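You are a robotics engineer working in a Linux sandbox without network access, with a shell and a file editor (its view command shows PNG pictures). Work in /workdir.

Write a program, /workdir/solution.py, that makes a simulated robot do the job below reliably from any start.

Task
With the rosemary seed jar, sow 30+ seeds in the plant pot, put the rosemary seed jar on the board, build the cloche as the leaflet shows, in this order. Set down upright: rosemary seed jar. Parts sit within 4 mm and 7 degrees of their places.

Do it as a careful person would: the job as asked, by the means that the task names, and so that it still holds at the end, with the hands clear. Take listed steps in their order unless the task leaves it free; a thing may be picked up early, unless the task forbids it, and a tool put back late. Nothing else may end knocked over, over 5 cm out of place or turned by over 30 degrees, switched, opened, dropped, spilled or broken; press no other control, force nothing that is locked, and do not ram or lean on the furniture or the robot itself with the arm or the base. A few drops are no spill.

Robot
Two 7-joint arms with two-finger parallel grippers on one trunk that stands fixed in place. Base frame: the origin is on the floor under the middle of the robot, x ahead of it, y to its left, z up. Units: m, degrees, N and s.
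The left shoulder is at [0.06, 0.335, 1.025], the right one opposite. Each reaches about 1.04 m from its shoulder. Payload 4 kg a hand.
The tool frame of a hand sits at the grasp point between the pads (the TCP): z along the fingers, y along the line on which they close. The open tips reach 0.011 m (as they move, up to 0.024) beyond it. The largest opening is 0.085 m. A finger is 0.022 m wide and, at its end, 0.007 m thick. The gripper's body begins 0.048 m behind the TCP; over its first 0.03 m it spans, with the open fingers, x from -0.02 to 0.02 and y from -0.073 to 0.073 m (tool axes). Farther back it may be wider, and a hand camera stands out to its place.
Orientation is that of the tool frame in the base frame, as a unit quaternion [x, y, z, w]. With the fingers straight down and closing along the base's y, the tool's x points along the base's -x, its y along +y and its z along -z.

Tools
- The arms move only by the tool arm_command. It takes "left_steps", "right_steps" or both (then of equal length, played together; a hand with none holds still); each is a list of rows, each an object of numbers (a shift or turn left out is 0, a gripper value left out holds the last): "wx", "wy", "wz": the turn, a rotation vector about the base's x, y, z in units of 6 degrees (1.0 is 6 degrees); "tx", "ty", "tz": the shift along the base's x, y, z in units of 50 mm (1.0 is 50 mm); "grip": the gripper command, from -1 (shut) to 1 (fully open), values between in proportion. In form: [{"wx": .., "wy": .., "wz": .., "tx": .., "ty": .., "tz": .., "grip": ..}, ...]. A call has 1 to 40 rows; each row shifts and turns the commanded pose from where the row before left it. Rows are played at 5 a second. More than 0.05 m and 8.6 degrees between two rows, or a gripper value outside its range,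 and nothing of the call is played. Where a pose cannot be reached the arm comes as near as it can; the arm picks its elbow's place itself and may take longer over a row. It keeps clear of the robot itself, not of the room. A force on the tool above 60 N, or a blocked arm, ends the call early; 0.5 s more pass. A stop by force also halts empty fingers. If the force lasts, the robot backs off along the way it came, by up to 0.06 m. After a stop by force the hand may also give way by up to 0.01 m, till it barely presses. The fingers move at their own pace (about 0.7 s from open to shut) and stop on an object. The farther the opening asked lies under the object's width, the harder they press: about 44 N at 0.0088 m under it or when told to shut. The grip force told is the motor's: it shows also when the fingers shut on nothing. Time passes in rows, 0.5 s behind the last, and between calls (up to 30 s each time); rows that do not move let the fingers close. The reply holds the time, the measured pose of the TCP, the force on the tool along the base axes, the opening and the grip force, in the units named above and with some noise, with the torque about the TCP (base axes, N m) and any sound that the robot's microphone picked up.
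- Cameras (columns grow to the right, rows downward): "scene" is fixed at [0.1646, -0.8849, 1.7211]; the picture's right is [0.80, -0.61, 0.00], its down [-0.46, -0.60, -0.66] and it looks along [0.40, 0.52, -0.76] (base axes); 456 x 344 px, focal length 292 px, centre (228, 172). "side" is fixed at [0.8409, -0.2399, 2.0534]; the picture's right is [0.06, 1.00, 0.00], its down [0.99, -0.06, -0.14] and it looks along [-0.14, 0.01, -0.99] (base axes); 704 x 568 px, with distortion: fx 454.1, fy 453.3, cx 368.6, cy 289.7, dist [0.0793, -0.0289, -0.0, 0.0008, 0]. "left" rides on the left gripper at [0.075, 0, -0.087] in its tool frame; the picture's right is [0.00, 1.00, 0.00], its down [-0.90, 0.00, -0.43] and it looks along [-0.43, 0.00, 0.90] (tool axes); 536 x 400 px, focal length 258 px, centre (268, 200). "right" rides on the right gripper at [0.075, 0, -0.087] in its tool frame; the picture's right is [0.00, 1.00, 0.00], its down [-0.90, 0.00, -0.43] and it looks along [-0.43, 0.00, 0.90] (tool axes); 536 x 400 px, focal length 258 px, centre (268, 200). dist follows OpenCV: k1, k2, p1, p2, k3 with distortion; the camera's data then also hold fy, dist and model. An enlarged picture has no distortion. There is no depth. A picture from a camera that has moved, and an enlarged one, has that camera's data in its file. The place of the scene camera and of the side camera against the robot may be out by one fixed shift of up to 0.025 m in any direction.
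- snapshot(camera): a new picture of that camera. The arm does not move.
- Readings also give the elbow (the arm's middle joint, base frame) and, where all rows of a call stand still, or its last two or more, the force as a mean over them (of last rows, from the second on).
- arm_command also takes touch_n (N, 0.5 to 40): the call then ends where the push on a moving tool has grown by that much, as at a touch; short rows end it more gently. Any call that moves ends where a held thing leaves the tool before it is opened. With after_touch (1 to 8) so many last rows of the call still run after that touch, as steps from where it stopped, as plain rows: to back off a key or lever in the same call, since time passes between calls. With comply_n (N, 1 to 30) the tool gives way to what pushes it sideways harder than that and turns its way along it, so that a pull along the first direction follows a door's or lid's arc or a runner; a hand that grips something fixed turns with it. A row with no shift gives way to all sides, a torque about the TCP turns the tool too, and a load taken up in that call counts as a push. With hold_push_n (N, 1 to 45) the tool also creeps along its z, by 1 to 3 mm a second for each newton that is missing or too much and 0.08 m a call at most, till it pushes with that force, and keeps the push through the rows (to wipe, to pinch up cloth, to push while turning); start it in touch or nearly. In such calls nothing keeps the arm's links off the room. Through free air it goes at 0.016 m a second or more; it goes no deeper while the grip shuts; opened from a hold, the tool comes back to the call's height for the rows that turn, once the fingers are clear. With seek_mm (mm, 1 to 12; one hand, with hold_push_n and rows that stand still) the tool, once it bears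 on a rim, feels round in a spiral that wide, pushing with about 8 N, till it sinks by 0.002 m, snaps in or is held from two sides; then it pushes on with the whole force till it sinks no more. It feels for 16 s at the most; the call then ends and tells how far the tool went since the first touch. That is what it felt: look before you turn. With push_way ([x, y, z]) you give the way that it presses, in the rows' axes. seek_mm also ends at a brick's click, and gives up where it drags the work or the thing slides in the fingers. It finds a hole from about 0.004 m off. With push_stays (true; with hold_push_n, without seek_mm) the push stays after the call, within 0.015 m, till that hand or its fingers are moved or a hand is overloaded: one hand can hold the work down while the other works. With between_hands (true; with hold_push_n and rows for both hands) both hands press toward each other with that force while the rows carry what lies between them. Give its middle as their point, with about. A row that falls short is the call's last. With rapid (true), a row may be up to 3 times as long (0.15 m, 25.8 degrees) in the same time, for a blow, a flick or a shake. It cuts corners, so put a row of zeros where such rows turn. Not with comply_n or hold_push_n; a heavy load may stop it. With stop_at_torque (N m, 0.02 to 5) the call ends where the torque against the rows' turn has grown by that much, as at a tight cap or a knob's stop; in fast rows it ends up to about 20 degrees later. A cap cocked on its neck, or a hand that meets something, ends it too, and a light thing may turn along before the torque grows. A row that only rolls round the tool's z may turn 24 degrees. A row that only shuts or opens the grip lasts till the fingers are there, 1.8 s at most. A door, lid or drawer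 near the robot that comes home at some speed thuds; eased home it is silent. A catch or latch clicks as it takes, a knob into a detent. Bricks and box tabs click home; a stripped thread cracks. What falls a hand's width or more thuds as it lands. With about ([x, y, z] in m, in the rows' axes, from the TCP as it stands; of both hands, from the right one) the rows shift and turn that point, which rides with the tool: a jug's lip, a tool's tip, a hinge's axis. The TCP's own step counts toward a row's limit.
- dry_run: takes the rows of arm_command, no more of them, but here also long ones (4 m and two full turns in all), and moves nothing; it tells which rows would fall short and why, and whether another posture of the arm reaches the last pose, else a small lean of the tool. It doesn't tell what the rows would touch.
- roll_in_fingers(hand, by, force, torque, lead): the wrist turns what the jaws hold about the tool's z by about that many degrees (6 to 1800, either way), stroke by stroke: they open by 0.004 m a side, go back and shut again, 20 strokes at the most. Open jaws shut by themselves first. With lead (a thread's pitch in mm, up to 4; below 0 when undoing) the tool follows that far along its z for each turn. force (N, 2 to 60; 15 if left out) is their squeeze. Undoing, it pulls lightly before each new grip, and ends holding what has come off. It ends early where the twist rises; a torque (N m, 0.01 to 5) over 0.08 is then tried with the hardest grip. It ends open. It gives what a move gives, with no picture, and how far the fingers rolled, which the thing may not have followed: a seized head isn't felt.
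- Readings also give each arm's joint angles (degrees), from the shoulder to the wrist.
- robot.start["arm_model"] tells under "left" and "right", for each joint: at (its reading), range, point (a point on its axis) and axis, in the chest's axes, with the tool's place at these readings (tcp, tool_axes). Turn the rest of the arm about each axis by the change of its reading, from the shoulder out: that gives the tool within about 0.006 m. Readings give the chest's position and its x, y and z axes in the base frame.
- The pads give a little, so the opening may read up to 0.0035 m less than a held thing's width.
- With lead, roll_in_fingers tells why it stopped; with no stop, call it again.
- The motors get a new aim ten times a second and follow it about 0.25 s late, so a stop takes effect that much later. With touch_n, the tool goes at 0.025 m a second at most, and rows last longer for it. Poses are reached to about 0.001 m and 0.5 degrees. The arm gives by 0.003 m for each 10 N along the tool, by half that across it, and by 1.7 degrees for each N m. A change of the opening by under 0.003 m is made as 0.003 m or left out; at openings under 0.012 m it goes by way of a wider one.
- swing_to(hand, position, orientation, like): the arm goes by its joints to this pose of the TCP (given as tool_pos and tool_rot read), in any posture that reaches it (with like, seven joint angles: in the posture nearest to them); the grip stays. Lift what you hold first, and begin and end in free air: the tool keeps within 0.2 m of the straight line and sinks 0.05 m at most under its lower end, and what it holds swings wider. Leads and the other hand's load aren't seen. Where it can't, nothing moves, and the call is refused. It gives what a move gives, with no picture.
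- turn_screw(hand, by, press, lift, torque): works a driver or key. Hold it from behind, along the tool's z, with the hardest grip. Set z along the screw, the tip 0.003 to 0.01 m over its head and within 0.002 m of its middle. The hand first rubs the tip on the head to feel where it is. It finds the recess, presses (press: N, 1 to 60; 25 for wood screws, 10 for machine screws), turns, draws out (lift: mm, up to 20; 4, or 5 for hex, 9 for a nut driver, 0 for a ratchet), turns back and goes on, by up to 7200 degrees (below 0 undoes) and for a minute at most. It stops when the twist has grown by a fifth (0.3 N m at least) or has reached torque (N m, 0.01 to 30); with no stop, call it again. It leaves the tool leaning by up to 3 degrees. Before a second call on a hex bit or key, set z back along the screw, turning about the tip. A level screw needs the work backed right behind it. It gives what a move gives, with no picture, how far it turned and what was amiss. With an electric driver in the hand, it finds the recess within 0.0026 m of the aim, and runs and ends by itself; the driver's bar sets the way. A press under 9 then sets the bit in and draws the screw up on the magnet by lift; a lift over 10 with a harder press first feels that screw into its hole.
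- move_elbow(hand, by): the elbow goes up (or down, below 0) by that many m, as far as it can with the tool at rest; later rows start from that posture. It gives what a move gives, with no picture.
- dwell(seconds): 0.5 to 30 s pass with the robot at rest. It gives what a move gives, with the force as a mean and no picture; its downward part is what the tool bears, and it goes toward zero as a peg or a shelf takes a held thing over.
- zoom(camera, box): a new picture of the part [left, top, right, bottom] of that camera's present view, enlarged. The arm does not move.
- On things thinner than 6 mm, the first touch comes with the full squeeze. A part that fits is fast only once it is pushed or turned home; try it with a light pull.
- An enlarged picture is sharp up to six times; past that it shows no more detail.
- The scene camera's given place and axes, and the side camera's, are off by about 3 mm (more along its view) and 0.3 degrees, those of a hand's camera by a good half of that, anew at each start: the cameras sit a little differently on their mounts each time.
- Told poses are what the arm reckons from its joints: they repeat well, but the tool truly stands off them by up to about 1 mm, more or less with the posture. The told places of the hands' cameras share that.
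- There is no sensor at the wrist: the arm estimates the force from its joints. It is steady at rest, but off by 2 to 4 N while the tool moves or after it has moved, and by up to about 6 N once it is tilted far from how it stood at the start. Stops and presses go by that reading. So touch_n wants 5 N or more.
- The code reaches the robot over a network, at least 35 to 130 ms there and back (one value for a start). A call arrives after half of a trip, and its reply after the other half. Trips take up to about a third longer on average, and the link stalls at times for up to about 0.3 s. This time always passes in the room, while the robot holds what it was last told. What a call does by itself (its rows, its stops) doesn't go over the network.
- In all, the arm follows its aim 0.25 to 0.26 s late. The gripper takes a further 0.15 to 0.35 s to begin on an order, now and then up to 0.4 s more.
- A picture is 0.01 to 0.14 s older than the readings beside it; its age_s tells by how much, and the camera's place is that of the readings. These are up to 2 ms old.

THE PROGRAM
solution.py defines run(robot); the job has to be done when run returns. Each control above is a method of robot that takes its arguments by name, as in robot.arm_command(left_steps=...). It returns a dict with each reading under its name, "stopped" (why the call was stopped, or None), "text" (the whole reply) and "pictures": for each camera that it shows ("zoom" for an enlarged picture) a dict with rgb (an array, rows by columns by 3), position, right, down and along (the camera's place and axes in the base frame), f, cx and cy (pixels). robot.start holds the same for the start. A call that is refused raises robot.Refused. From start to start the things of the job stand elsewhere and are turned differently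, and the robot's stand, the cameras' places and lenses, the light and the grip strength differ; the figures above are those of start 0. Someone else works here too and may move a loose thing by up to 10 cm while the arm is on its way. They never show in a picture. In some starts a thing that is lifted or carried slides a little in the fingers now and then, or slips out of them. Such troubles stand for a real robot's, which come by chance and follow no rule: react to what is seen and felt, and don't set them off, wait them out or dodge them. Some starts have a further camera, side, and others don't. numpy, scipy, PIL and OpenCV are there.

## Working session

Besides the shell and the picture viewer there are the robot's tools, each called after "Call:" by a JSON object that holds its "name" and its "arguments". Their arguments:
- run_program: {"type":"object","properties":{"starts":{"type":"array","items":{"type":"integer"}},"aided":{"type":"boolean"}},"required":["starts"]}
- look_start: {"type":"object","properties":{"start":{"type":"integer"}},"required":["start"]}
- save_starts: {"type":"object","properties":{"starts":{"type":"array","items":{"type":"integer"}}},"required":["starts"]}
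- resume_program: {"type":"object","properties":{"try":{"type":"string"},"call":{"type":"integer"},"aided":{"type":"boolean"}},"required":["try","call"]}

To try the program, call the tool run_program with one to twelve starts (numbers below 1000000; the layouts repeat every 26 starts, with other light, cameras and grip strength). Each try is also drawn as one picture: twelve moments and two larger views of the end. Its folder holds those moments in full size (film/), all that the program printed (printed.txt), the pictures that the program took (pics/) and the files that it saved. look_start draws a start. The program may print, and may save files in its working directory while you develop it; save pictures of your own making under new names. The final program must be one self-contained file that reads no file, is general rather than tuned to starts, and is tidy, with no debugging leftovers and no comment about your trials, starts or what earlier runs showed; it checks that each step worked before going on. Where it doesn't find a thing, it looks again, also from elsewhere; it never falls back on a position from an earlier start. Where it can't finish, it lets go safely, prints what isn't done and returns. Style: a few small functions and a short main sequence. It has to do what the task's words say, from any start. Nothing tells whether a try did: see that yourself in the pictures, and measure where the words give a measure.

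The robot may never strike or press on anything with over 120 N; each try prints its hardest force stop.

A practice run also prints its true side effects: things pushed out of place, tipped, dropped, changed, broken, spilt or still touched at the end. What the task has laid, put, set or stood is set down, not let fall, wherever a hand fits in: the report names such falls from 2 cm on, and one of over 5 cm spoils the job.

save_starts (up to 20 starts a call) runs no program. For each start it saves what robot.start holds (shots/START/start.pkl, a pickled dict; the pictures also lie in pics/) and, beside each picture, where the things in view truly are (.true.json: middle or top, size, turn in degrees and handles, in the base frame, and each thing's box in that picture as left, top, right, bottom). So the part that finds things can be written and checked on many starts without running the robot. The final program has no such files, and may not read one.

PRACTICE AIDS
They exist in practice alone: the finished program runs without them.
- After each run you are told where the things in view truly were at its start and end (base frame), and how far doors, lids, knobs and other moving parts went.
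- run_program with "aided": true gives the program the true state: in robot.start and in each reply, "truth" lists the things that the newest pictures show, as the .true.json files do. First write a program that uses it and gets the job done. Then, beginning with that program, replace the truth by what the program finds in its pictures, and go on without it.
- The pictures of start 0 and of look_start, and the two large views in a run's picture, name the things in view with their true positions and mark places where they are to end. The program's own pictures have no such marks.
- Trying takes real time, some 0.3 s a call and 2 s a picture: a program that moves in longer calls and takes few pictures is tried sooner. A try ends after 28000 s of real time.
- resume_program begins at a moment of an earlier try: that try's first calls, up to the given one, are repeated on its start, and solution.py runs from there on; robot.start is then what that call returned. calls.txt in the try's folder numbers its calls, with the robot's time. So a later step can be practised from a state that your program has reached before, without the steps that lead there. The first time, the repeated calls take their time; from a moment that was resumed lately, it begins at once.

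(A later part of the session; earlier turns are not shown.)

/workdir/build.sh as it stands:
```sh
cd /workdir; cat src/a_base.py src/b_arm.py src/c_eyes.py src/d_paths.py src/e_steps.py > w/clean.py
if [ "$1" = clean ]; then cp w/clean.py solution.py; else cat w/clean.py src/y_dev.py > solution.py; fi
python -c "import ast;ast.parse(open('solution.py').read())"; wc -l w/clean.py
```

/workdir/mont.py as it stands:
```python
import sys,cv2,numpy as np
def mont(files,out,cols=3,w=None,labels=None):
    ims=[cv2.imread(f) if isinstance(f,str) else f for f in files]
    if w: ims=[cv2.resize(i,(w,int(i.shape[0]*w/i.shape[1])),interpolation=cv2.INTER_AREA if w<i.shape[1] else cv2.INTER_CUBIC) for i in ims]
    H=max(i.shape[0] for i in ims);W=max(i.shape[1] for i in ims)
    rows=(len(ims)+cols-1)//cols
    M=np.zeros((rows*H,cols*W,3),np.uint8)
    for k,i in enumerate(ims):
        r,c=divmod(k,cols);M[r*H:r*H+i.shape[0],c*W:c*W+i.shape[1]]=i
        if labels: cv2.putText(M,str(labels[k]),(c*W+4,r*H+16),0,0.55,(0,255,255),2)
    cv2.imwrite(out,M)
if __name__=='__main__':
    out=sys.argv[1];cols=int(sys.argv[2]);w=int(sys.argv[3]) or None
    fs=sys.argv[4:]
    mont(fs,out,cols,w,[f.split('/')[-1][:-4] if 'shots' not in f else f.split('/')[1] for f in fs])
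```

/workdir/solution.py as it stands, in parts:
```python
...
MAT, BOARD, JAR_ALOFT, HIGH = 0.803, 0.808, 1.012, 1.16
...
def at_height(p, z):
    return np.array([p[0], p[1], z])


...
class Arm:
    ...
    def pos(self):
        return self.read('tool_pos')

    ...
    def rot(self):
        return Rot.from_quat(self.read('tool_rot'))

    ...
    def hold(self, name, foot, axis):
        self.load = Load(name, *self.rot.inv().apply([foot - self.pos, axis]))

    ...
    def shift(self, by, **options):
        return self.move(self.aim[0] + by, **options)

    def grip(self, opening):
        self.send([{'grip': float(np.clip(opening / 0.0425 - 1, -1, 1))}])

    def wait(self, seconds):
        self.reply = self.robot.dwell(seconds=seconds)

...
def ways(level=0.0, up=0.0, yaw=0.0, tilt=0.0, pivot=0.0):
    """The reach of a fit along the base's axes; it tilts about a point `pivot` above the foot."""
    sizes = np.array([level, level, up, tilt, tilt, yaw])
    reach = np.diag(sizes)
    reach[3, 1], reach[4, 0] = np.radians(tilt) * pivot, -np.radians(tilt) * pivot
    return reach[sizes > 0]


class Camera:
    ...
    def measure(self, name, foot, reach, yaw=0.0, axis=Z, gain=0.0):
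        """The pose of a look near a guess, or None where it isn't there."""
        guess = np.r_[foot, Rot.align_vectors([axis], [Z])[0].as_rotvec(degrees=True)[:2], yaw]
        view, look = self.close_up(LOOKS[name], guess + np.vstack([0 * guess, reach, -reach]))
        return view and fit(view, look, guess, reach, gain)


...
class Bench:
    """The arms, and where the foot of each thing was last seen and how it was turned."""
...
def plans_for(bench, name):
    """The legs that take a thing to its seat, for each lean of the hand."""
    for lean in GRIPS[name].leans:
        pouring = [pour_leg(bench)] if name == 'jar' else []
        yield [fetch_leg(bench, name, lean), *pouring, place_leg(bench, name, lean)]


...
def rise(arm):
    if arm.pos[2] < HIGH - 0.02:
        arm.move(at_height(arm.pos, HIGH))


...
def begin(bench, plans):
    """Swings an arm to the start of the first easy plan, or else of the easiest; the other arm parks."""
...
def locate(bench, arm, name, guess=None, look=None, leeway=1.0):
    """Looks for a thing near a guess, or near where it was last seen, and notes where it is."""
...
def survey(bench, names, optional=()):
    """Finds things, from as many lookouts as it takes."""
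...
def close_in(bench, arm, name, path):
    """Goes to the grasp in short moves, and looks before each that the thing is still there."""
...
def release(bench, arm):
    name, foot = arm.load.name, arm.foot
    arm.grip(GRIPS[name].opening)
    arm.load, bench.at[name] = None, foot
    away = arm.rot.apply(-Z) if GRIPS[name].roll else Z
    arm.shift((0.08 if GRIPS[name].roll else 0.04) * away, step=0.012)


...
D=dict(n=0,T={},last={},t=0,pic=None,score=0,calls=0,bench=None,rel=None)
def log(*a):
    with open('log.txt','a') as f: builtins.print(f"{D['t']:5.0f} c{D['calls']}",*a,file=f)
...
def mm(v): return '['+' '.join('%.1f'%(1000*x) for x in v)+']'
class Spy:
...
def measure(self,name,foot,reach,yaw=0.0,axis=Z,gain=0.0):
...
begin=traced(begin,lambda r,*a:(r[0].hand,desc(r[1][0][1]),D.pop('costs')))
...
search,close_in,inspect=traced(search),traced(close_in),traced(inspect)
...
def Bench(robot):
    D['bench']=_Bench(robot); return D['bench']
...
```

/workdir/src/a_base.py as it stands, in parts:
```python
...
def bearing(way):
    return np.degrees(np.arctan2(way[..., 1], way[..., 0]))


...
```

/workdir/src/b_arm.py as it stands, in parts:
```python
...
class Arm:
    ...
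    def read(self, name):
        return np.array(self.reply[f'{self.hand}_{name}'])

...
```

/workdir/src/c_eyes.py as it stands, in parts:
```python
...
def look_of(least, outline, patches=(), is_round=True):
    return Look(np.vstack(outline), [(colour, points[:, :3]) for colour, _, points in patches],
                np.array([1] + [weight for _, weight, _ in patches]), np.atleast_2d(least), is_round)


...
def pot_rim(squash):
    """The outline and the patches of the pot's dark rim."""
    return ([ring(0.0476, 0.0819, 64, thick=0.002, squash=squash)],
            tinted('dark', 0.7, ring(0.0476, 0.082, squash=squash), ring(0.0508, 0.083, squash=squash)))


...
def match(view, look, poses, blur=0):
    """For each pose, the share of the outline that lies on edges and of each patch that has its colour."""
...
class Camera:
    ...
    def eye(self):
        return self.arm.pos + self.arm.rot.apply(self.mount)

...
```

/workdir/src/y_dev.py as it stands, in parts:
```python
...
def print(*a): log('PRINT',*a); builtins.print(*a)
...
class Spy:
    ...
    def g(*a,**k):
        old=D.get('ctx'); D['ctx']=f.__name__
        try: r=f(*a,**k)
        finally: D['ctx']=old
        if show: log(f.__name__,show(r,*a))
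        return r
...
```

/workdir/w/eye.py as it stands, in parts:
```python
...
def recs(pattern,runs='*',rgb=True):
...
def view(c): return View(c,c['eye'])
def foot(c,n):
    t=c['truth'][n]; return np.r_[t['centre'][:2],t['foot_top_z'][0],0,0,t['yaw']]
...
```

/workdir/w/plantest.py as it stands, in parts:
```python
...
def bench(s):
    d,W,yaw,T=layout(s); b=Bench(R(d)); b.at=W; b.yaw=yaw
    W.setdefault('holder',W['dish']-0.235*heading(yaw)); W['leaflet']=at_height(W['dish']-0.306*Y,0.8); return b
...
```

View /workdir/w/o.png

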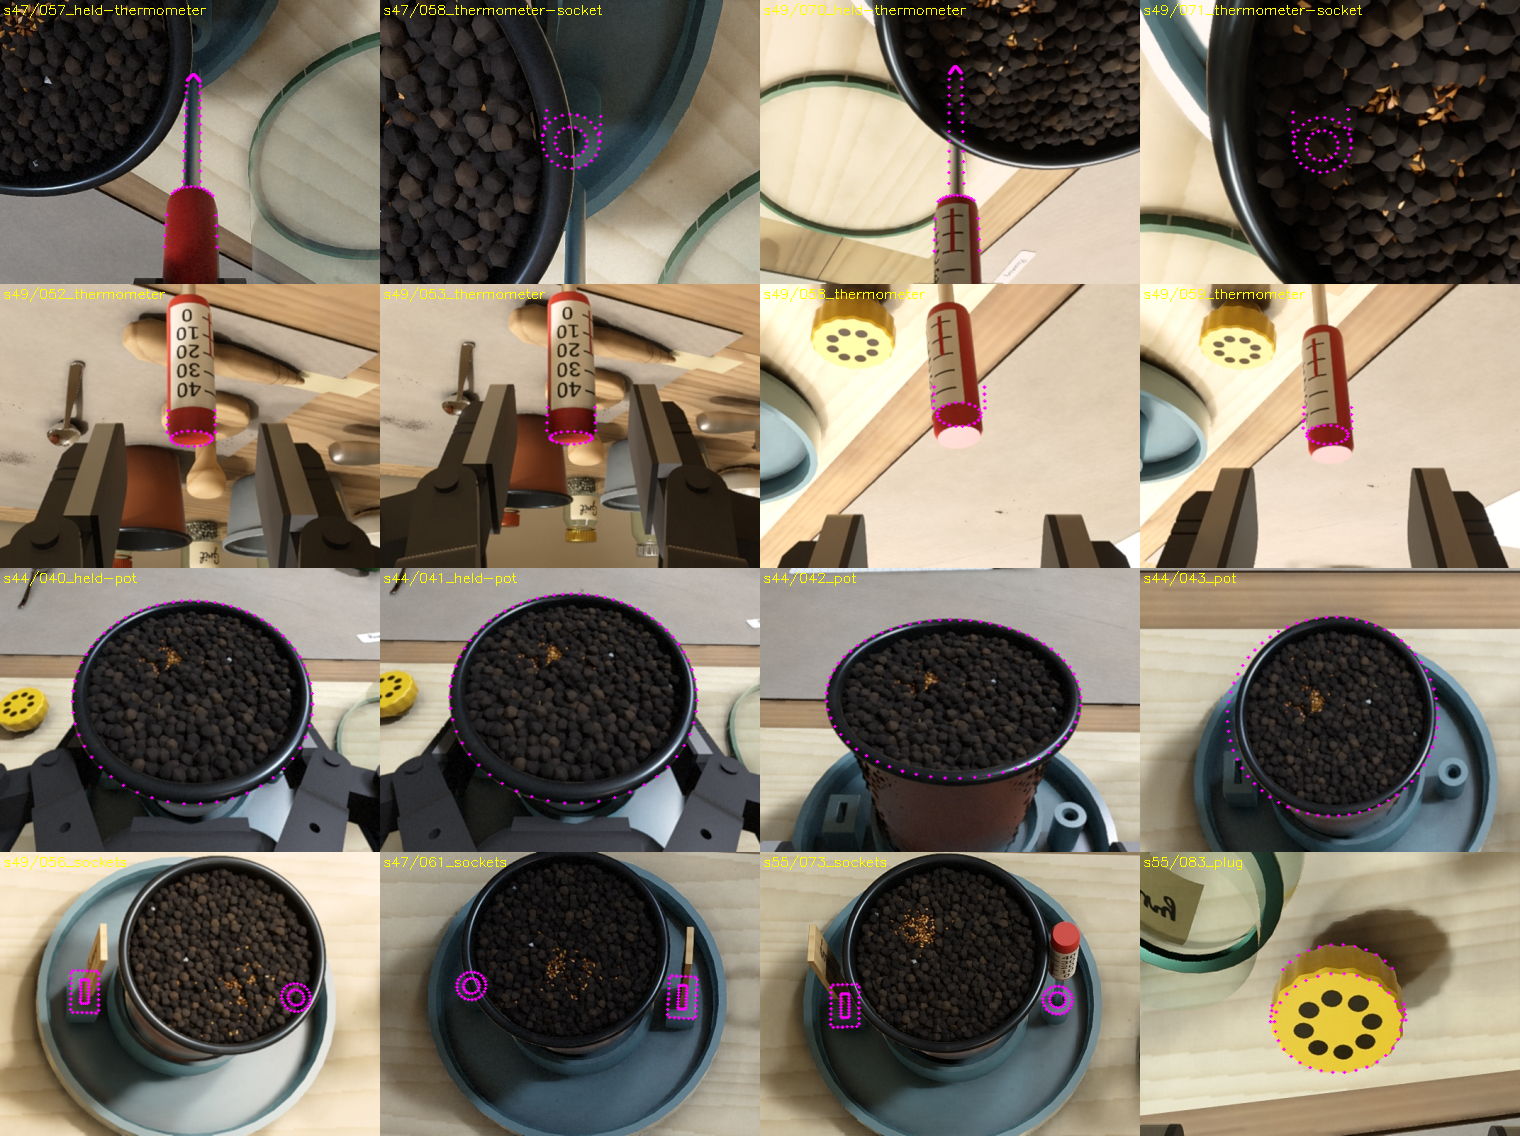

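```bash
cd /workdir; for f in runs/02[012]*/log.txt; do echo "$(echo $f | cut -c6-16) $(grep 'held-pot' $f | sed 's/.*w //' | tr '\n' ' ') | $(grep -B1 -m1 "sits ('pot" $f | head -1 | awk '{print $5}') | $(grep -B4 -m1 "sits ('pot" $f | grep lower | cut -d' ' -f5-)"; done; sed -n 100,130p runs/022_start44/calls.txt | tr '\n' ';'; grep -B22 -m1 "sits ('pot" runs/022_start44/log.txt | cut -c1-140 | head -12
```

```text
020_start26 77.2 77.2 77.2 77.2  | 1.34(0.84) | lower (True, 'foot 0.8315 aim 0.8300', [0.0, 0.6, -2.5])
020_start27 77.3 77.3 77.3 77.3 77.3  | 1.33(0.83) | lower (True, 'foot 0.8344 aim 0.8300', [2.5, 0.3, 1.4])
020_start28 77.2 77.2 77.2 76.8  | 1.09(0.59) | lower (True, 'foot 0.8320 aim 0.8300', [0.8, -1.3, 1.7])
020_start29 76.0 76.0 76.0 76.0  | 0.63(0.13) | lower (True, 'foot 0.8365 aim 0.8300', [2.2, -3.5, 2.0])
020_start30 77.2 77.2 77.2 77.2 77.6  | 1.35(0.85) | lower (False, 'foot 0.8325 aim 0.8300', [2.2, 0.6, 4.1])
020_start31 76.7 76.7 77.0 77.0 77.0  | 1.34(0.84) | lower (True, 'foot 0.8322 aim 0.8300', [0.4, -0.7, 0.2])
020_start32 77.2 77.2 77.2 77.2  | 1.34(0.84) | lower (True, 'foot 0.8347 aim 0.8300', [-1.4, -0.4, -1.5])
020_start33 77.3 77.7 77.7 77.7  | 1.34(0.84) | lower (False, 'foot 0.8330 aim 0.8300', [0.3, -0.4, 4.3])
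020_start34 76.0 76.0 76.0 76.0  | 1.26(0.76) | lower (True, 'foot 0.8348 aim 0.8300', [1.5, -0.2, 2.1])
020_start35 76.9 77.2 77.2 77.2  | 1.30(0.80) | lower (True, 'foot 0.8331 aim 0.8300', [-1.7, 1.3, -1.6])
020_start36 77.3 76.6 76.6 77.3  | 1.35(0.85) | lower (False, 'foot 0.8310 aim 0.8300', [-1.5, 0.1, -0.2])
020_start37 77.2 77.2 77.2 77.2  | 1.37(0.87) | lower (True, 'foot 0.8314 aim 0.8300', [4.3, -3.5, 4.0])
021_start38 77.2 77.2 77.2 77.2  | 0.85 | lower (False, 'foot 0.8309 aim 0.8300', [2.3, 1.9, 4.6])
021_start39 77.2 77.2 77.2 77.2  | 0.81 | lower (True, 'foot 0.8302 aim 0.8300', [1.3, -1.6, 6.0])
021_start40 77.5 78.7 78.7 78.7 78.7  |  | 
021_start41 77.2 77.2 77.2 77.2  | 0.86 | lower (True, 'foot 0.8352 aim 0.8300', [2.8, 4.1, -0.7])
021_start42 77.2 77.2 77.2 77.2  | 0.89 | lower (True, 'foot 0.8305 aim 0.8300', [-0.4, 0.9, 0.1])
021_start43 77.1 77.1 77.1 77.1  | 0.82 | lower (True, 'foot 0.8344 aim 0.8300', [-1.3, 0.4, 0.1])
021_start44 77.5 77.5 77.5 77.9  | 0.56 | lower (False, 'foot 0.8308 aim 0.8300', [1.1, -3.1, 0.0])
021_start45 77.2 77.2 77.2 77.6  | 0.80 | lower (True, 'foot 0.8312 aim 0.8300', [-0.8, -2.9, 2.7])
021_start46 77.2 77.2 77.2 77.2  | 0.81 | lower (True, 'foot 0.8313 aim 0.8300', [1.3, 1.7, 3.2])
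021_start47 77.5 77.5 77.5 77.5 76.4  | 0.76 | lower (False, 'foot 0.8313 aim 0.8300', [-1.4, 3.7, -0.1])
021_start48 77.1 77.1 77.1 77.1  | 0.86 | lower (False, 'foot 0.8316 aim 0.8300', [0.6, -1.7, 3.6])
021_start49 77.2 76.7 76.7 77.2  | 0.86 | lower (True, 'foot 0.8311 aim 0.8300', [-0.7, -1.3, 3.6])
022_start38 76.8 76.8 76.8 76.8  | 0.84 | lower (True, 'foot 0.8329 aim 0.8300', [1.3, -0.3, 0.8])
022_start40 77.3 77.3 77.3 77.5  | 0.88 | lower (False, 'foot 0.8323 aim 0.8300', [0.0, 0.2, 5.0])
022_start44 76.8 76.8 77.5 77.5 77.5 79.2  | 0.60 | lower (False, 'foot 0.8304 aim 0.8300', [2.5, 1.2, 1.2])
022_start46 77.2 77.2 77.2 77.2  | 0.81 | lower (True, 'foot 0.8305 aim 0.8300', [1.7, 1.3, 4.0])
022_start47 77.5 77.5 77.5 77.5 77.5  | 0.81 | lower (False, 'foot 0.8308 aim 0.8300', [-1.8, 4.0, 1.2])
022_start49 77.2 77.2 77.2 76.7  | 0.85 | lower (True, 'foot 0.8324 aim 0.8300', [0.5, -2.4, 5.0])
022_start50 77.2 76.9 76.9 76.9  | 0.83 | lower (True, 'foot 0.8344 aim 0.8300', [0.7, 2.5, 0.3])
022_start51 77.2 77.2 77.2 77.5  | 0.76 | lower (True, 'foot 0.8310 aim 0.8300', [0.1, 0.0, 3.5])
022_start52 77.2 77.2 77.2 77.2  | 0.86 | lower (True, 'foot 0.8305 aim 0.8300', [-0.2, 1.6, 1.1])
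022_start53 76.8 76.8 76.8 76.8  | 0.86 | lower (True, 'foot 0.8326 aim 0.8300', [-0.9, 2.4, 0.5])
022_start54 77.3 77.3 77.3 77.3  | 0.64 | lower (True, 'foot 0.8314 aim 0.8300', [-0.4, -0.2, 5.1])
022_start55 78.0 78.0 77.7 77.7 77.7  | 0.84 | lower (False, 'foot 0.8306 aim 0.8300', [0.3, -0.8, 5.1])
100 170.8 s zoom;101 172.8 s arm_command;102 176.4 s arm_command;103 177.2 s arm_command;104 177.3 s zoom;105 178.6 s arm_command;106 179.4 s arm_command;107 180.2 s arm_command;108 181.0 s arm_command;109 181.1 s zoom;110 181.5 s zoom;111 181.7 s zoom;112 181.8 s zoom;113 181.9 s zoom;114 182.9 s zoom;115 183.5 s zoom;116 184.0 s zoom;117 184.5 s zoom;118 185.0 s zoom;119 186.3 s arm_command;120 187.1 s arm_command;121 187.9 s arm_command;122 192.2 s arm_command;123 192.3 s zoom;124 194.0 s arm_command;125 196.0 s arm_command;126 196.1 s zoom;127 199.0 s arm_command;128 202.5 s swing_to;129 202.7 s zoom;130 212.8 s swing_to;  144 c80 count_seeds 143
  152 c81 begin ('left', 'y0 l70', ['l7', 'r8'])
  153 c83   see 025_pot 0.69 1.00 d [-0.8 -1.0 0.0] err [3.0 1.7 -2.9] 
  156 c85   see 026_pot 0.85 1.00 d [-2.2 -1.6 3.6] err [0.7 0.2 0.7] 
  158 c87   see 027_pot 0.85 1.00 d [-0.3 0.1 -0.2] err [0.4 0.3 0.5] 
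  160 c89   see 028_pot 0.85 1.00 d [0.1 -0.3 -0.3] err [0.5 -0.0 0.1] 
  162 c91   see 029_pot 0.77 1.00 d [-0.2 0.3 -0.0] err [0.4 0.2 0.1] 
  167 c95 stop: stopped in row 2 (left hand): the held thing left the tool;  F [3.5, 0.1, -0.5] w 0.0768 []
  168 c97   NOT 030_held-pot 0.49 0.78 d [2.3 1.5 -8.0] err [-1.9 3.3 1.7] tilt 1.3/0 w 76.8
  168 c98   see 031_held-pot 0.64 1.00 d [6.9 0.5 -8.0] err [0.7 1.9 1.7] tilt 0.4/0 w 76.8
  171 c100   see 032_held-pot 0.83 1.00 d [2.0 -0.1 -2.6] err [2.0 0.5 -1.2] tilt 1.0/0 w 77.5
  177 c104   see 033_held-pot 0.78 1.00 d [1.7 0.8 -3.5] err [2.7 0.2 -0.2] tilt 1.3/1 w 77.5
```

```bash
cd /workdir; ls runs/022_start44/film; python - <<'EOF'
import cv2,glob,sys
sys.path.insert(0,'/workdir/w')
from mont import mont
fs=[glob.glob(f'/workdir/runs/022_start44/{n}_*.png')[0] for n in ('030','031','032','042','048','053')]
print(fs)
mont([cv2.convertScaleAbs(cv2.imread(f),alpha=1.6) for f in fs],'/workdir/w/o.png',3)
EOF
```

```text
00_0s.png
01_22s.png
02_50s.png
03_67s.png
04_83s.png
05_94s.png
06_118s.png
07_132s.png
08_162s.png
09_192s.png
10_216s.png
11_259s.png
['/workdir/runs/022_start44/030_held-pot.png', '/workdir/runs/022_start44/031_held-pot.png', '/workdir/runs/022_start44/032_held-pot.png', '/workdir/runs/022_start44/042_pot.png', '/workdir/runs/022_start44/048_pot.png', '/workdir/runs/022_start44/053_pot.png']
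```

View /workdir/w/o.png

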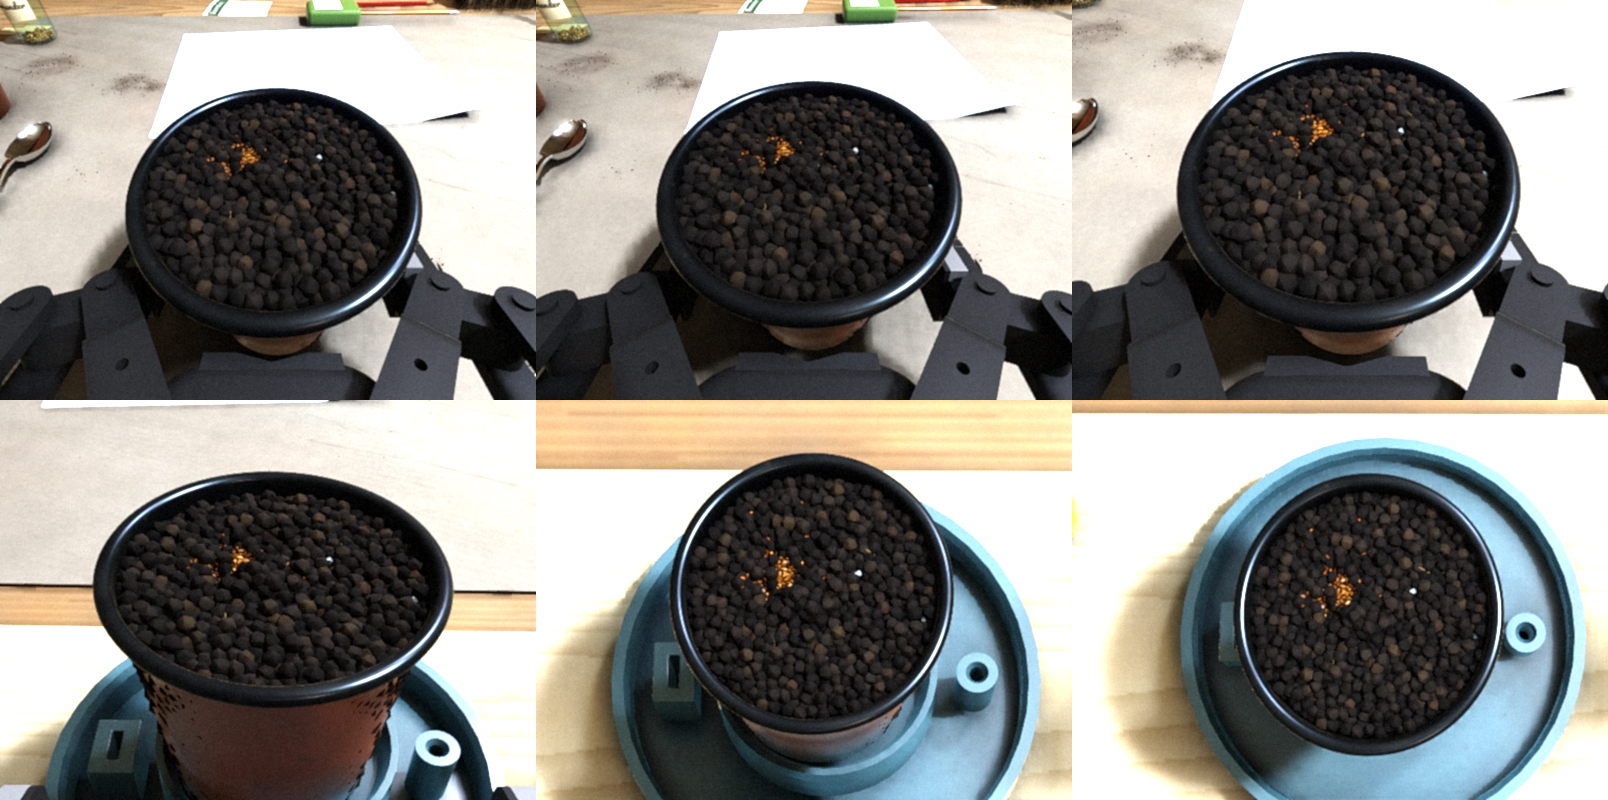

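```bash
cd /workdir; cat > w/t14.py <<'EOF'
exec(open('/workdir/w/eye.py').read())
import os
def squash(c,yaw):
    v=view(c); g=foot(c,'pot'); g[5]=yaw; best=(-1,0)
    for sq in (1,0.985,0.97,0.955,0.94,0.925,0.91):
        look=look_of(0.5,pot_rim(sq)[0],is_round=False)
        rng=np.random.default_rng(0); p=g.copy()
        for s in (0.002,0.001,0.0005,0.0003):
            P=p+np.vstack([np.zeros(6),rng.normal(size=(400,6))*[s,s,s/2,0,0,0]]); sc_=match(v,look,P)[:,0]; p=P[sc_.argmax()]
        best=max(best,(sc_.max(),sq))
    return '%.3f(%.2f)'%best[::-1]
for d in sorted(glob.glob('/workdir/runs/'+sys.argv[1])):
    r=os.path.basename(d); H=recs('held-pot',r); S=[c for c in recs('pot',r) if H and c['tag']>H[-1]['tag'] and 'pot' in c['truth']]
    if not H or not S or 'pot' not in H[0]['truth']: continue
    ty=lambda c: bearing(Rot.from_quat(c['quat']).apply(Y))
    print(r,'grip height',[round(1000*(c['tcp'][2]-c['truth']['pot']['foot_top_z'][0])) for c in H],'held',squash(H[0],ty(H[0])),squash(H[-2],ty(H[-2])),squash(H[-1],ty(H[-1])),'after',squash(S[0],ty(H[-1])),flush=True)
EOF
python w/t14.py '020*' > w/a.txt & python w/t14.py '02[12]*' > w/b.txt; wait; cat w/a.txt w/b.txt
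```

```text
020_start26 grip height [40, 40, 42, 39] held 0.940(0.79) 0.940(0.73) 0.940(0.76) after 1.000(0.82)
020_start27 grip height [42, 42, 42, 42, 41] held 0.940(0.76) 0.940(0.74) 0.940(0.72) after 1.000(0.82)
020_start28 grip height [38, 39, 39, 34] held 0.955(0.79) 0.940(0.75) 0.955(0.74) after 0.985(0.67)
020_start29 grip height [35, 42, 39, 48] held 0.940(0.76) 0.970(0.66) 0.985(0.22) after 1.000(0.17)
020_start30 grip height [38, 47, 47, 42, 39] held 0.940(0.72) 0.940(0.75) 0.985(0.68) after 1.000(0.84)
020_start31 grip height [37, 37, 51, 46, 41] held 0.940(0.70) 0.955(0.71) 0.940(0.76) after 1.000(0.85)
020_start32 grip height [38, 40, 39, 37] held 0.955(0.76) 0.955(0.70) 0.955(0.78) after 1.000(0.82)
020_start33 grip height [39, 46, 43, 41] held 0.955(0.78) 0.940(0.78) 0.955(0.76) after 1.000(0.85)
020_start34 grip height [39, 39, 39, 39] held 0.955(0.75) 0.940(0.76) 0.925(0.74) after 1.000(0.78)
020_start35 grip height [41, 44, 40, 36] held 0.985(0.68) 0.970(0.79) 0.955(0.80) after 1.000(0.80)
020_start36 grip height [38, 40, 40, 38] held 0.955(0.78) 0.940(0.72) 0.955(0.76) after 1.000(0.85)
020_start37 grip height [40, 40, 39, 35] held 0.955(0.82) 0.940(0.80) 0.970(0.81) after 1.000(0.86)
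021_start38 grip height [40, 39, 40, 35] held 0.925(0.72) 0.925(0.71) 0.940(0.71) after 1.000(0.84)
021_start39 grip height [38, 38, 39, 33] held 0.940(0.77) 0.955(0.76) 0.970(0.82) after 1.000(0.82)
021_start40 grip height [39, 64, 64, 64, 64] held 0.940(0.77) 0.910(0.68) 0.910(0.68) after 1.000(0.00)
021_start41 grip height [40, 40, 40, 39] held 0.940(0.76) 0.940(0.71) 0.955(0.69) after 1.000(0.84)
021_start42 grip height [39, 40, 39, 34] held 0.940(0.76) 0.940(0.79) 0.970(0.73) after 1.000(0.87)
021_start43 grip height [39, 39, 40, 37] held 0.940(0.73) 0.940(0.68) 0.955(0.71) after 1.000(0.82)
021_start44 grip height [42, 44, 43, 39] held 0.940(0.70) 0.940(0.71) 0.955(0.68) after 0.985(0.80)
021_start45 grip height [39, 39, 39, 34] held 0.940(0.67) 0.925(0.69) 0.970(0.77) after 1.000(0.79)
021_start46 grip height [40, 40, 40, 35] held 0.940(0.76) 0.925(0.67) 0.955(0.72) after 1.000(0.82)
021_start47 grip height [43, 47, 48, 46, 40] held 1.000(0.78) 0.970(0.70) 0.925(0.73) after 0.985(0.83)
021_start48 grip height [40, 41, 40, 35] held 0.940(0.76) 0.925(0.73) 0.955(0.74) after 1.000(0.85)
021_start49 grip height [40, 40, 40, 35] held 0.940(0.72) 0.940(0.76) 0.940(0.73) after 1.000(0.86)
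022_start38 grip height [40, 40, 40, 37] held 0.925(0.73) 0.925(0.69) 0.970(0.69) after 1.000(0.72)
022_start40 grip height [39, 39, 39, 35] held 0.955(0.71) 0.940(0.75) 0.970(0.72) after 1.000(0.88)
022_start44 grip height [49, 49, 49, 53, 54, 49] held 0.910(0.75) 0.940(0.79) 0.925(0.77) after 0.955(0.83)
022_start46 grip height [38, 38, 39, 32] held 0.955(0.74) 0.940(0.74) 0.970(0.71) after 1.000(0.83)
022_start47 grip height [41, 46, 41, 41, 35] held 0.985(0.73) 0.925(0.70) 0.970(0.71) after 1.000(0.83)
022_start49 grip height [40, 40, 41, 36] held 0.940(0.72) 0.940(0.73) 0.940(0.75) after 1.000(0.84)
022_start50 grip height [40, 40, 39, 38] held 0.940(0.78) 0.940(0.72) 0.955(0.72) after 1.000(0.82)
022_start51 grip height [38, 39, 39, 34] held 0.955(0.77) 0.940(0.75) 0.940(0.70) after 1.000(0.75)
022_start52 grip height [40, 40, 39, 35] held 0.940(0.78) 0.940(0.72) 0.955(0.74) after 1.000(0.87)
022_start53 grip height [40, 40, 41, 37] held 0.940(0.83) 0.925(0.75) 0.955(0.78) after 1.000(0.85)
022_start54 grip height [39, 40, 39, 34] held 0.955(0.70) 0.940(0.75) 0.940(0.66) after 0.970(0.63)
022_start55 grip height [43, 46, 45, 46, 39] held 0.970(0.68) 0.970(0.69) 0.955(0.69) after 1.000(0.83)
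```

```bash
cd /workdir; cat > w/x1.py <<'EOF'

def look_pot(arm,tag):
    log(tag,'w',arm.read('width'),'ff',arm.read('finger_force'),'F',arm.read('wrist_force'))
    arm.camera.measure('held pot', arm.foot, ways(0.007,0.025,tilt=8,pivot=0.082), bearing(arm.rot.apply(Y)))
    t=D['T'].get('pot'); log('    grip height %.0f'%(1000*(arm.pos[2]-t['foot_top_z'][0])),'foot',t['foot_top_z'][0],'tilt',t['tilt'],'xy',mm((t['centre']-arm.pos)[:2]))
def run(robot):
    robot=Spy(robot); bench=Bench(robot)
    survey(bench,['dish','board','stake','dome','plug','jar','pot'])
    x=bench.at['pot'][0]; k=int(np.argmin(np.abs(np.array([0.924,0.911,0.877,0.936,0.786,0.828])-x)))
    sq=[0.0,0.072,0.068,0.082,0.080,0.079][k]; log('SQUEEZE',sq)
    arm,path=begin(bench,plans_for(bench,'pot')); close_in(bench,arm,'pot',path)
    arm.grip(sq); arm.wait(0.8); arm.hold('pot',bench.at['pot'],Z); look_pot(arm,'closed')
    for i in range(4):
        arm.shift(0.012*Z,step=0.006); arm.wait(0.5); look_pot(arm,'lift%d'%i)
    arm.shift(0.08*Y,step=0.018); arm.wait(0.5); look_pot(arm,'side')
    arm.shift(-0.08*Y,step=0.018); arm.wait(0.5); look_pot(arm,'back')
    for i in range(4):
        arm.shift(-0.012*Z,step=0.004); arm.wait(0.5); look_pot(arm,'down%d'%i)
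    release(bench,arm); arm.wait(2); locate(bench,arm,'pot',at_height(bench.at['pot'],MAT)); rise(arm)
EOF
sh build.sh; cat w/x1.py >> solution.py
```

```text
1109 w/clean.py
```

Call:
{"name": "run_program", "arguments": {"starts": [0,1,3,24,12,23], "aided": true}}

```text
start 0: the program ran to its end; ended at 110 s after 68 calls; force stops 0; side effects: pot broken; picture: runs/023_start0/film.png
truly, at the start (base frame, m): rosemary seed jar middle [0.697, 0.279, 0.843], turned -76.0 degrees; plant pot middle [0.924, -0.106, 0.846], turned 79.0 degrees; board top [0.656, -0.09, 0.808], turned -92.0 degrees; cloche dish middle [0.656, -0.09, 0.826], turned -92.0 degrees; plant stake middle [0.618, 0.144, 0.869], turned -92.0 degrees; stem thermometer middle [0.711, 0.146, 0.869], turned -92.0 degrees; clear dome middle [0.65, -0.285, 0.901], turned -92.0 degrees; vent plug middle [0.711, 0.058, 0.82], turned -92.0 degrees; stake holder middle [0.663, 0.145, 0.823], turned -92.0 degrees; cloche board middle [0.656, -0.09, 0.804], turned -92.0 degrees
truly, at the end (base frame, m): rosemary seed jar middle [0.697, 0.279, 0.843], turned -76.0 degrees; plant pot middle [0.934, -0.088, 0.846], turned 75.0 degrees; board top [0.656, -0.09, 0.808], turned -92.0 degrees; cloche dish middle [0.656, -0.09, 0.826], turned -92.0 degrees; plant stake middle [0.618, 0.144, 0.869], turned -92.0 degrees; stem thermometer middle [0.711, 0.146, 0.869], turned -92.0 degrees; clear dome middle [0.65, -0.285, 0.901], turned -92.0 degrees; vent plug middle [0.711, 0.058, 0.82], turned -92.0 degrees; cloche board middle [0.656, -0.09, 0.804], turned -92.0 degrees; teaspoon middle [0.96, 0.125, 0.81], turned 7.0 degrees; wooden dibber middle [0.835, 0.201, 0.813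], turned 82.0 degrees; stake holder middle [0.663, 0.145, 0.823], turned -92.0 degrees
truly, parts that move: label drawer slides from 0 (shut) to 300 (open) mm: 0 at the start, 0 to 0 on the way, 0 at the end

start 1: the program ran to its end; ended at 105 s after 67 calls; force stops 0; side effects: none; picture: runs/023_start1/film.png
truly, at the start (base frame, m): rosemary seed jar middle [0.695, 0.283, 0.843], turned -87.0 degrees; plant pot middle [0.911, 0.024, 0.846], turned 121.0 degrees; board top [0.668, -0.042, 0.808], turned -89.0 degrees; cloche dish middle [0.668, -0.042, 0.826], turned -89.0 degrees; plant stake middle [0.621, 0.19, 0.869], turned -89.0 degrees; stem thermometer middle [0.714, 0.196, 0.869], turned -89.0 degrees; clear dome middle [0.67, -0.237, 0.901], turned -89.0 degrees; vent plug middle [0.717, 0.108, 0.82], turned -89.0 degrees; stake holder middle [0.666, 0.193, 0.823], turned -89.0 degrees
truly, at the end (base frame, m): rosemary seed jar middle [0.695, 0.283, 0.843], turned -87.0 degrees; plant pot middle [0.913, 0.023, 0.846], turned 121.0 degrees; board top [0.668, -0.042, 0.808], turned -89.0 degrees; cloche dish middle [0.668, -0.042, 0.826], turned -89.0 degrees; plant stake middle [0.621, 0.19, 0.869], turned -89.0 degrees; stem thermometer middle [0.714, 0.196, 0.869], turned -89.0 degrees; clear dome middle [0.67, -0.237, 0.901], turned -89.0 degrees; vent plug middle [0.717, 0.108, 0.82], turned -89.0 degrees; wooden dibber middle [0.835, 0.251, 0.813], turned 82.0 degrees; cloche board middle [0.668, -0.042, 0.804], turned -89.0 degrees; teaspoon middle [0.96, 0.175, 0.81], turned 7.0 degrees; stake holder middle [0.666, 0.193, 0.823], turned -89.0 degrees; soil tamper middle [0.925, 0.28, 0.839], turned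 -90.0 degrees; empty pot middle [1.05, 0.27, 0.846], turned -66.0 degrees
truly, parts that move: label drawer slides from 0 (shut) to 300 (open) mm: 0 at the start, 0 to 0 on the way, 0 at the end

start 3: the program ran to its end; ended at 105 s after 67 calls; force stops 0; side effects: none; picture: runs/023_start3/film.png
truly, at the start (base frame, m): rosemary seed jar middle [0.65, 0.39, 0.843], turned -87.0 degrees; plant pot middle [0.877, -0.103, 0.846], turned -118.0 degrees; board top [0.616, 0.029, 0.808], turned -91.0 degrees; cloche dish middle [0.616, 0.029, 0.826], turned -91.0 degrees; plant stake middle [0.577, 0.263, 0.869], turned -91.0 degrees; stem thermometer middle [0.67, 0.265, 0.869], turned -91.0 degrees; clear dome middle [0.612, -0.166, 0.901], turned -91.0 degrees; vent plug middle [0.67, 0.178, 0.82], turned -91.0 degrees; cloche board middle [0.616, 0.029, 0.804], turned -91.0 degrees; stake holder middle [0.622, 0.264, 0.823], turned -91.0 degrees
truly, at the end (base frame, m): rosemary seed jar middle [0.65, 0.39, 0.843], turned -87.0 degrees; plant pot middle [0.879, -0.104, 0.846], turned -117.0 degrees; board top [0.616, 0.029, 0.808], turned -91.0 degrees; cloche dish middle [0.616, 0.029, 0.826], turned -91.0 degrees; plant stake middle [0.577, 0.263, 0.869], turned -91.0 degrees; stem thermometer middle [0.67, 0.265, 0.869], turned -91.0 degrees; clear dome middle [0.612, -0.166, 0.901], turned -91.0 degrees; vent plug middle [0.67, 0.178, 0.82], turned -91.0 degrees; mister nozzle middle [0.888, -0.388, 0.974], turned to 90.0 degrees (shut 0.0, open 90.0); plant label middle [0.795, -0.25, 0.804], turned -80.0 degrees; cloche board middle [0.616, 0.029, 0.804], turned -91.0 degrees; mister trigger middle [0.888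, -0.396, 0.933], turned to -0.0 degrees (shut 0.0, open 20.0); spray head middle [0.888, -0.434, 0.896], turned -90.0 degrees
truly, parts that move: mister nozzle turns from 0 (shut) to 90 (open) degrees: 90 at the start, 90 to 90 on the way, 90 at the end; mister trigger turns from 0 (shut) to 20 (open) degrees: -0 at the start, -0 to -0 on the way, -0 at the end; label drawer slides from 0 (shut) to 300 (open) mm: 0 at the start, 0 to 0 on the way, 0 at the end

start 24: the program ran to its end; ended at 104 s after 69 calls; force stops 0; side effects: none; picture: runs/023_start24/film.png
truly, at the start (base frame, m): rosemary seed jar middle [0.662, 0.254, 0.843], turned -90.0 degrees; plant pot middle [0.936, -0.185, 0.846], turned 101.0 degrees; board top [0.613, -0.103, 0.808], turned -90.0 degrees; cloche dish middle [0.613, -0.103, 0.826], turned -90.0 degrees; plant stake middle [0.569, 0.129, 0.869], turned -90.0 degrees; stem thermometer middle [0.661, 0.134, 0.869], turned -90.0 degrees; clear dome middle [0.612, -0.298, 0.901], turned -90.0 degrees; vent plug middle [0.663, 0.046, 0.82], turned -90.0 degrees; cloche board middle [0.613, -0.103, 0.804], turned -90.0 degrees; stake holder middle [0.614, 0.132, 0.823], turned -90.0 degrees
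truly, at the end (base frame, m): rosemary seed jar middle [0.662, 0.254, 0.843], turned -90.0 degrees; plant pot middle [0.936, -0.184, 0.846], turned 102.0 degrees; board top [0.613, -0.103, 0.808], turned -90.0 degrees; cloche dish middle [0.613, -0.103, 0.826], turned -90.0 degrees; plant stake middle [0.569, 0.129, 0.869], turned -90.0 degrees; stem thermometer middle [0.661, 0.134, 0.869], turned -90.0 degrees; clear dome middle [0.612, -0.298, 0.901], turned -90.0 degrees; vent plug middle [0.663, 0.046, 0.82], turned -90.0 degrees; lined paper middle [1.092, -0.08, 0.804]; mister nozzle middle [0.888, -0.538, 0.974], turned to 90.0 degrees (shut 0.0, open 90.0); plant label middle [0.795, -0.4, 0.804], turned -80.0 degrees; cloche board middle [0.613, -0.103, 0.804], turned -90.0 degrees
truly, parts that move: mister nozzle turns from 0 (shut) to 90 (open) degrees: 90 at the start, 90 to 90 on the way, 90 at the end; label drawer slides from 0 (shut) to 300 (open) mm: 0 at the start, 0 to 0 on the way, 0 at the end; meter needle turns from -47 (shut) to 47 (open) degrees: -45 at the start, -45 to -45 on the way, -45 at the end; mister trigger turns from 0 (shut) to 20 (open) degrees: -0 at the start, -0 to -0 on the way, -0 at the end

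start 12: the program ran to its end; ended at 91 s after 66 calls; force stops 0; side effects: none; picture: runs/023_start12/film.png
truly, at the start (base frame, m): rosemary seed jar middle [0.584, 0.381, 0.843], turned -92.0 degrees; plant pot middle [0.786, -0.075, 0.846], turned -175.0 degrees; board top [0.563, 0.021, 0.808], turned 89.0 degrees; cloche dish middle [0.563, 0.021, 0.826], turned 89.0 degrees; plant stake middle [0.602, -0.217, 0.869], turned 89.0 degrees; stem thermometer middle [0.514, -0.216, 0.869], turned 88.0 degrees; clear dome middle [0.568, 0.216, 0.901], turned 89.0 degrees; vent plug middle [0.509, -0.127, 0.82], turned 89.0 degrees; wooden dibber middle [0.735, 0.301, 0.813], turned 82.0 degrees; cloche board middle [0.563, 0.021, 0.804], turned 89.0 degrees; stake holder middle [0.557, -0.214, 0.823], turned 89.0 degrees; soil tamper middle [0.825, 0.33, 0.839], turned -90.0 degrees
truly, at the end (base frame, m): rosemary seed jar middle [0.584, 0.381, 0.843], turned -92.0 degrees; plant pot middle [0.785, -0.075, 0.846], turned -174.0 degrees; board top [0.563, 0.021, 0.808], turned 89.0 degrees; cloche dish middle [0.563, 0.021, 0.826], turned 89.0 degrees; plant stake middle [0.602, -0.217, 0.869], turned 89.0 degrees; stem thermometer middle [0.514, -0.216, 0.869], turned 88.0 degrees; clear dome middle [0.568, 0.216, 0.901], turned 89.0 degrees; vent plug middle [0.509, -0.127, 0.82], turned 89.0 degrees; stake holder middle [0.557, -0.214, 0.823], turned 89.0 degrees; cloche board middle [0.563, 0.021, 0.804], turned 89.0 degrees; plant label middle [0.745, -0.3, 0.804], turned -80.0 degrees; mister nozzle middle [0.838, -0.438, 0.974], turned to 90.0 degrees (shut 0.0, open 90.0)
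truly, parts that move: mister nozzle turns from 0 (shut) to 90 (open) degrees: 90 at the start, 90 to 90 on the way, 90 at the end; label drawer slides from 0 (shut) to 300 (open) mm: 0 at the start, 0 to 0 on the way, 0 at the end; mister trigger turns from 0 (shut) to 20 (open) degrees: -0 at the start, -0 to -0 on the way, -0 at the end

start 23: the program ran to its end; ended at 92 s after 67 calls; force stops 0; side effects: none; picture: runs/023_start23/film.png
truly, at the start (base frame, m): rosemary seed jar middle [0.661, 0.225, 0.843], turned -88.0 degrees; plant pot middle [0.828, -0.019, 0.846], turned -112.0 degrees; board top [0.609, -0.117, 0.808], turned -91.0 degrees; cloche dish middle [0.609, -0.117, 0.826], turned -91.0 degrees; plant stake middle [0.567, 0.117, 0.869], turned -91.0 degrees; stem thermometer middle [0.66, 0.12, 0.869], turned -91.0 degrees; clear dome middle [0.606, -0.312, 0.901], turned -91.0 degrees; vent plug middle [0.661, 0.033, 0.82], turned -91.0 degrees; stake holder middle [0.613, 0.118, 0.823], turned -91.0 degrees; cloche board middle [0.609, -0.117, 0.804], turned -91.0 degrees
truly, at the end (base frame, m): rosemary seed jar middle [0.661, 0.225, 0.843], turned -88.0 degrees; plant pot middle [0.829, -0.019, 0.846], turned -113.0 degrees; board top [0.609, -0.117, 0.808], turned -91.0 degrees; cloche dish middle [0.609, -0.117, 0.826], turned -91.0 degrees; plant stake middle [0.567, 0.117, 0.869], turned -91.0 degrees; stem thermometer middle [0.66, 0.12, 0.869], turned -91.0 degrees; clear dome middle [0.606, -0.312, 0.901], turned -91.0 degrees; vent plug middle [0.661, 0.033, 0.82], turned -91.0 degrees; stake holder middle [0.613, 0.118, 0.823], turned -91.0 degrees; cloche board middle [0.609, -0.117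, 0.804], turned -91.0 degrees; wooden dibber middle [0.785, 0.201, 0.813], turned 82.0 degrees; teaspoon middle [0.91, 0.125, 0.81], turned 7.0 degrees; soil tamper middle [0.875, 0.23, 0.839], turned -90.0 degrees
truly, parts that move: label drawer slides from 0 (shut) to 300 (open) mm: 0 at the start, 0 to 0 on the way, 0 at the end
```

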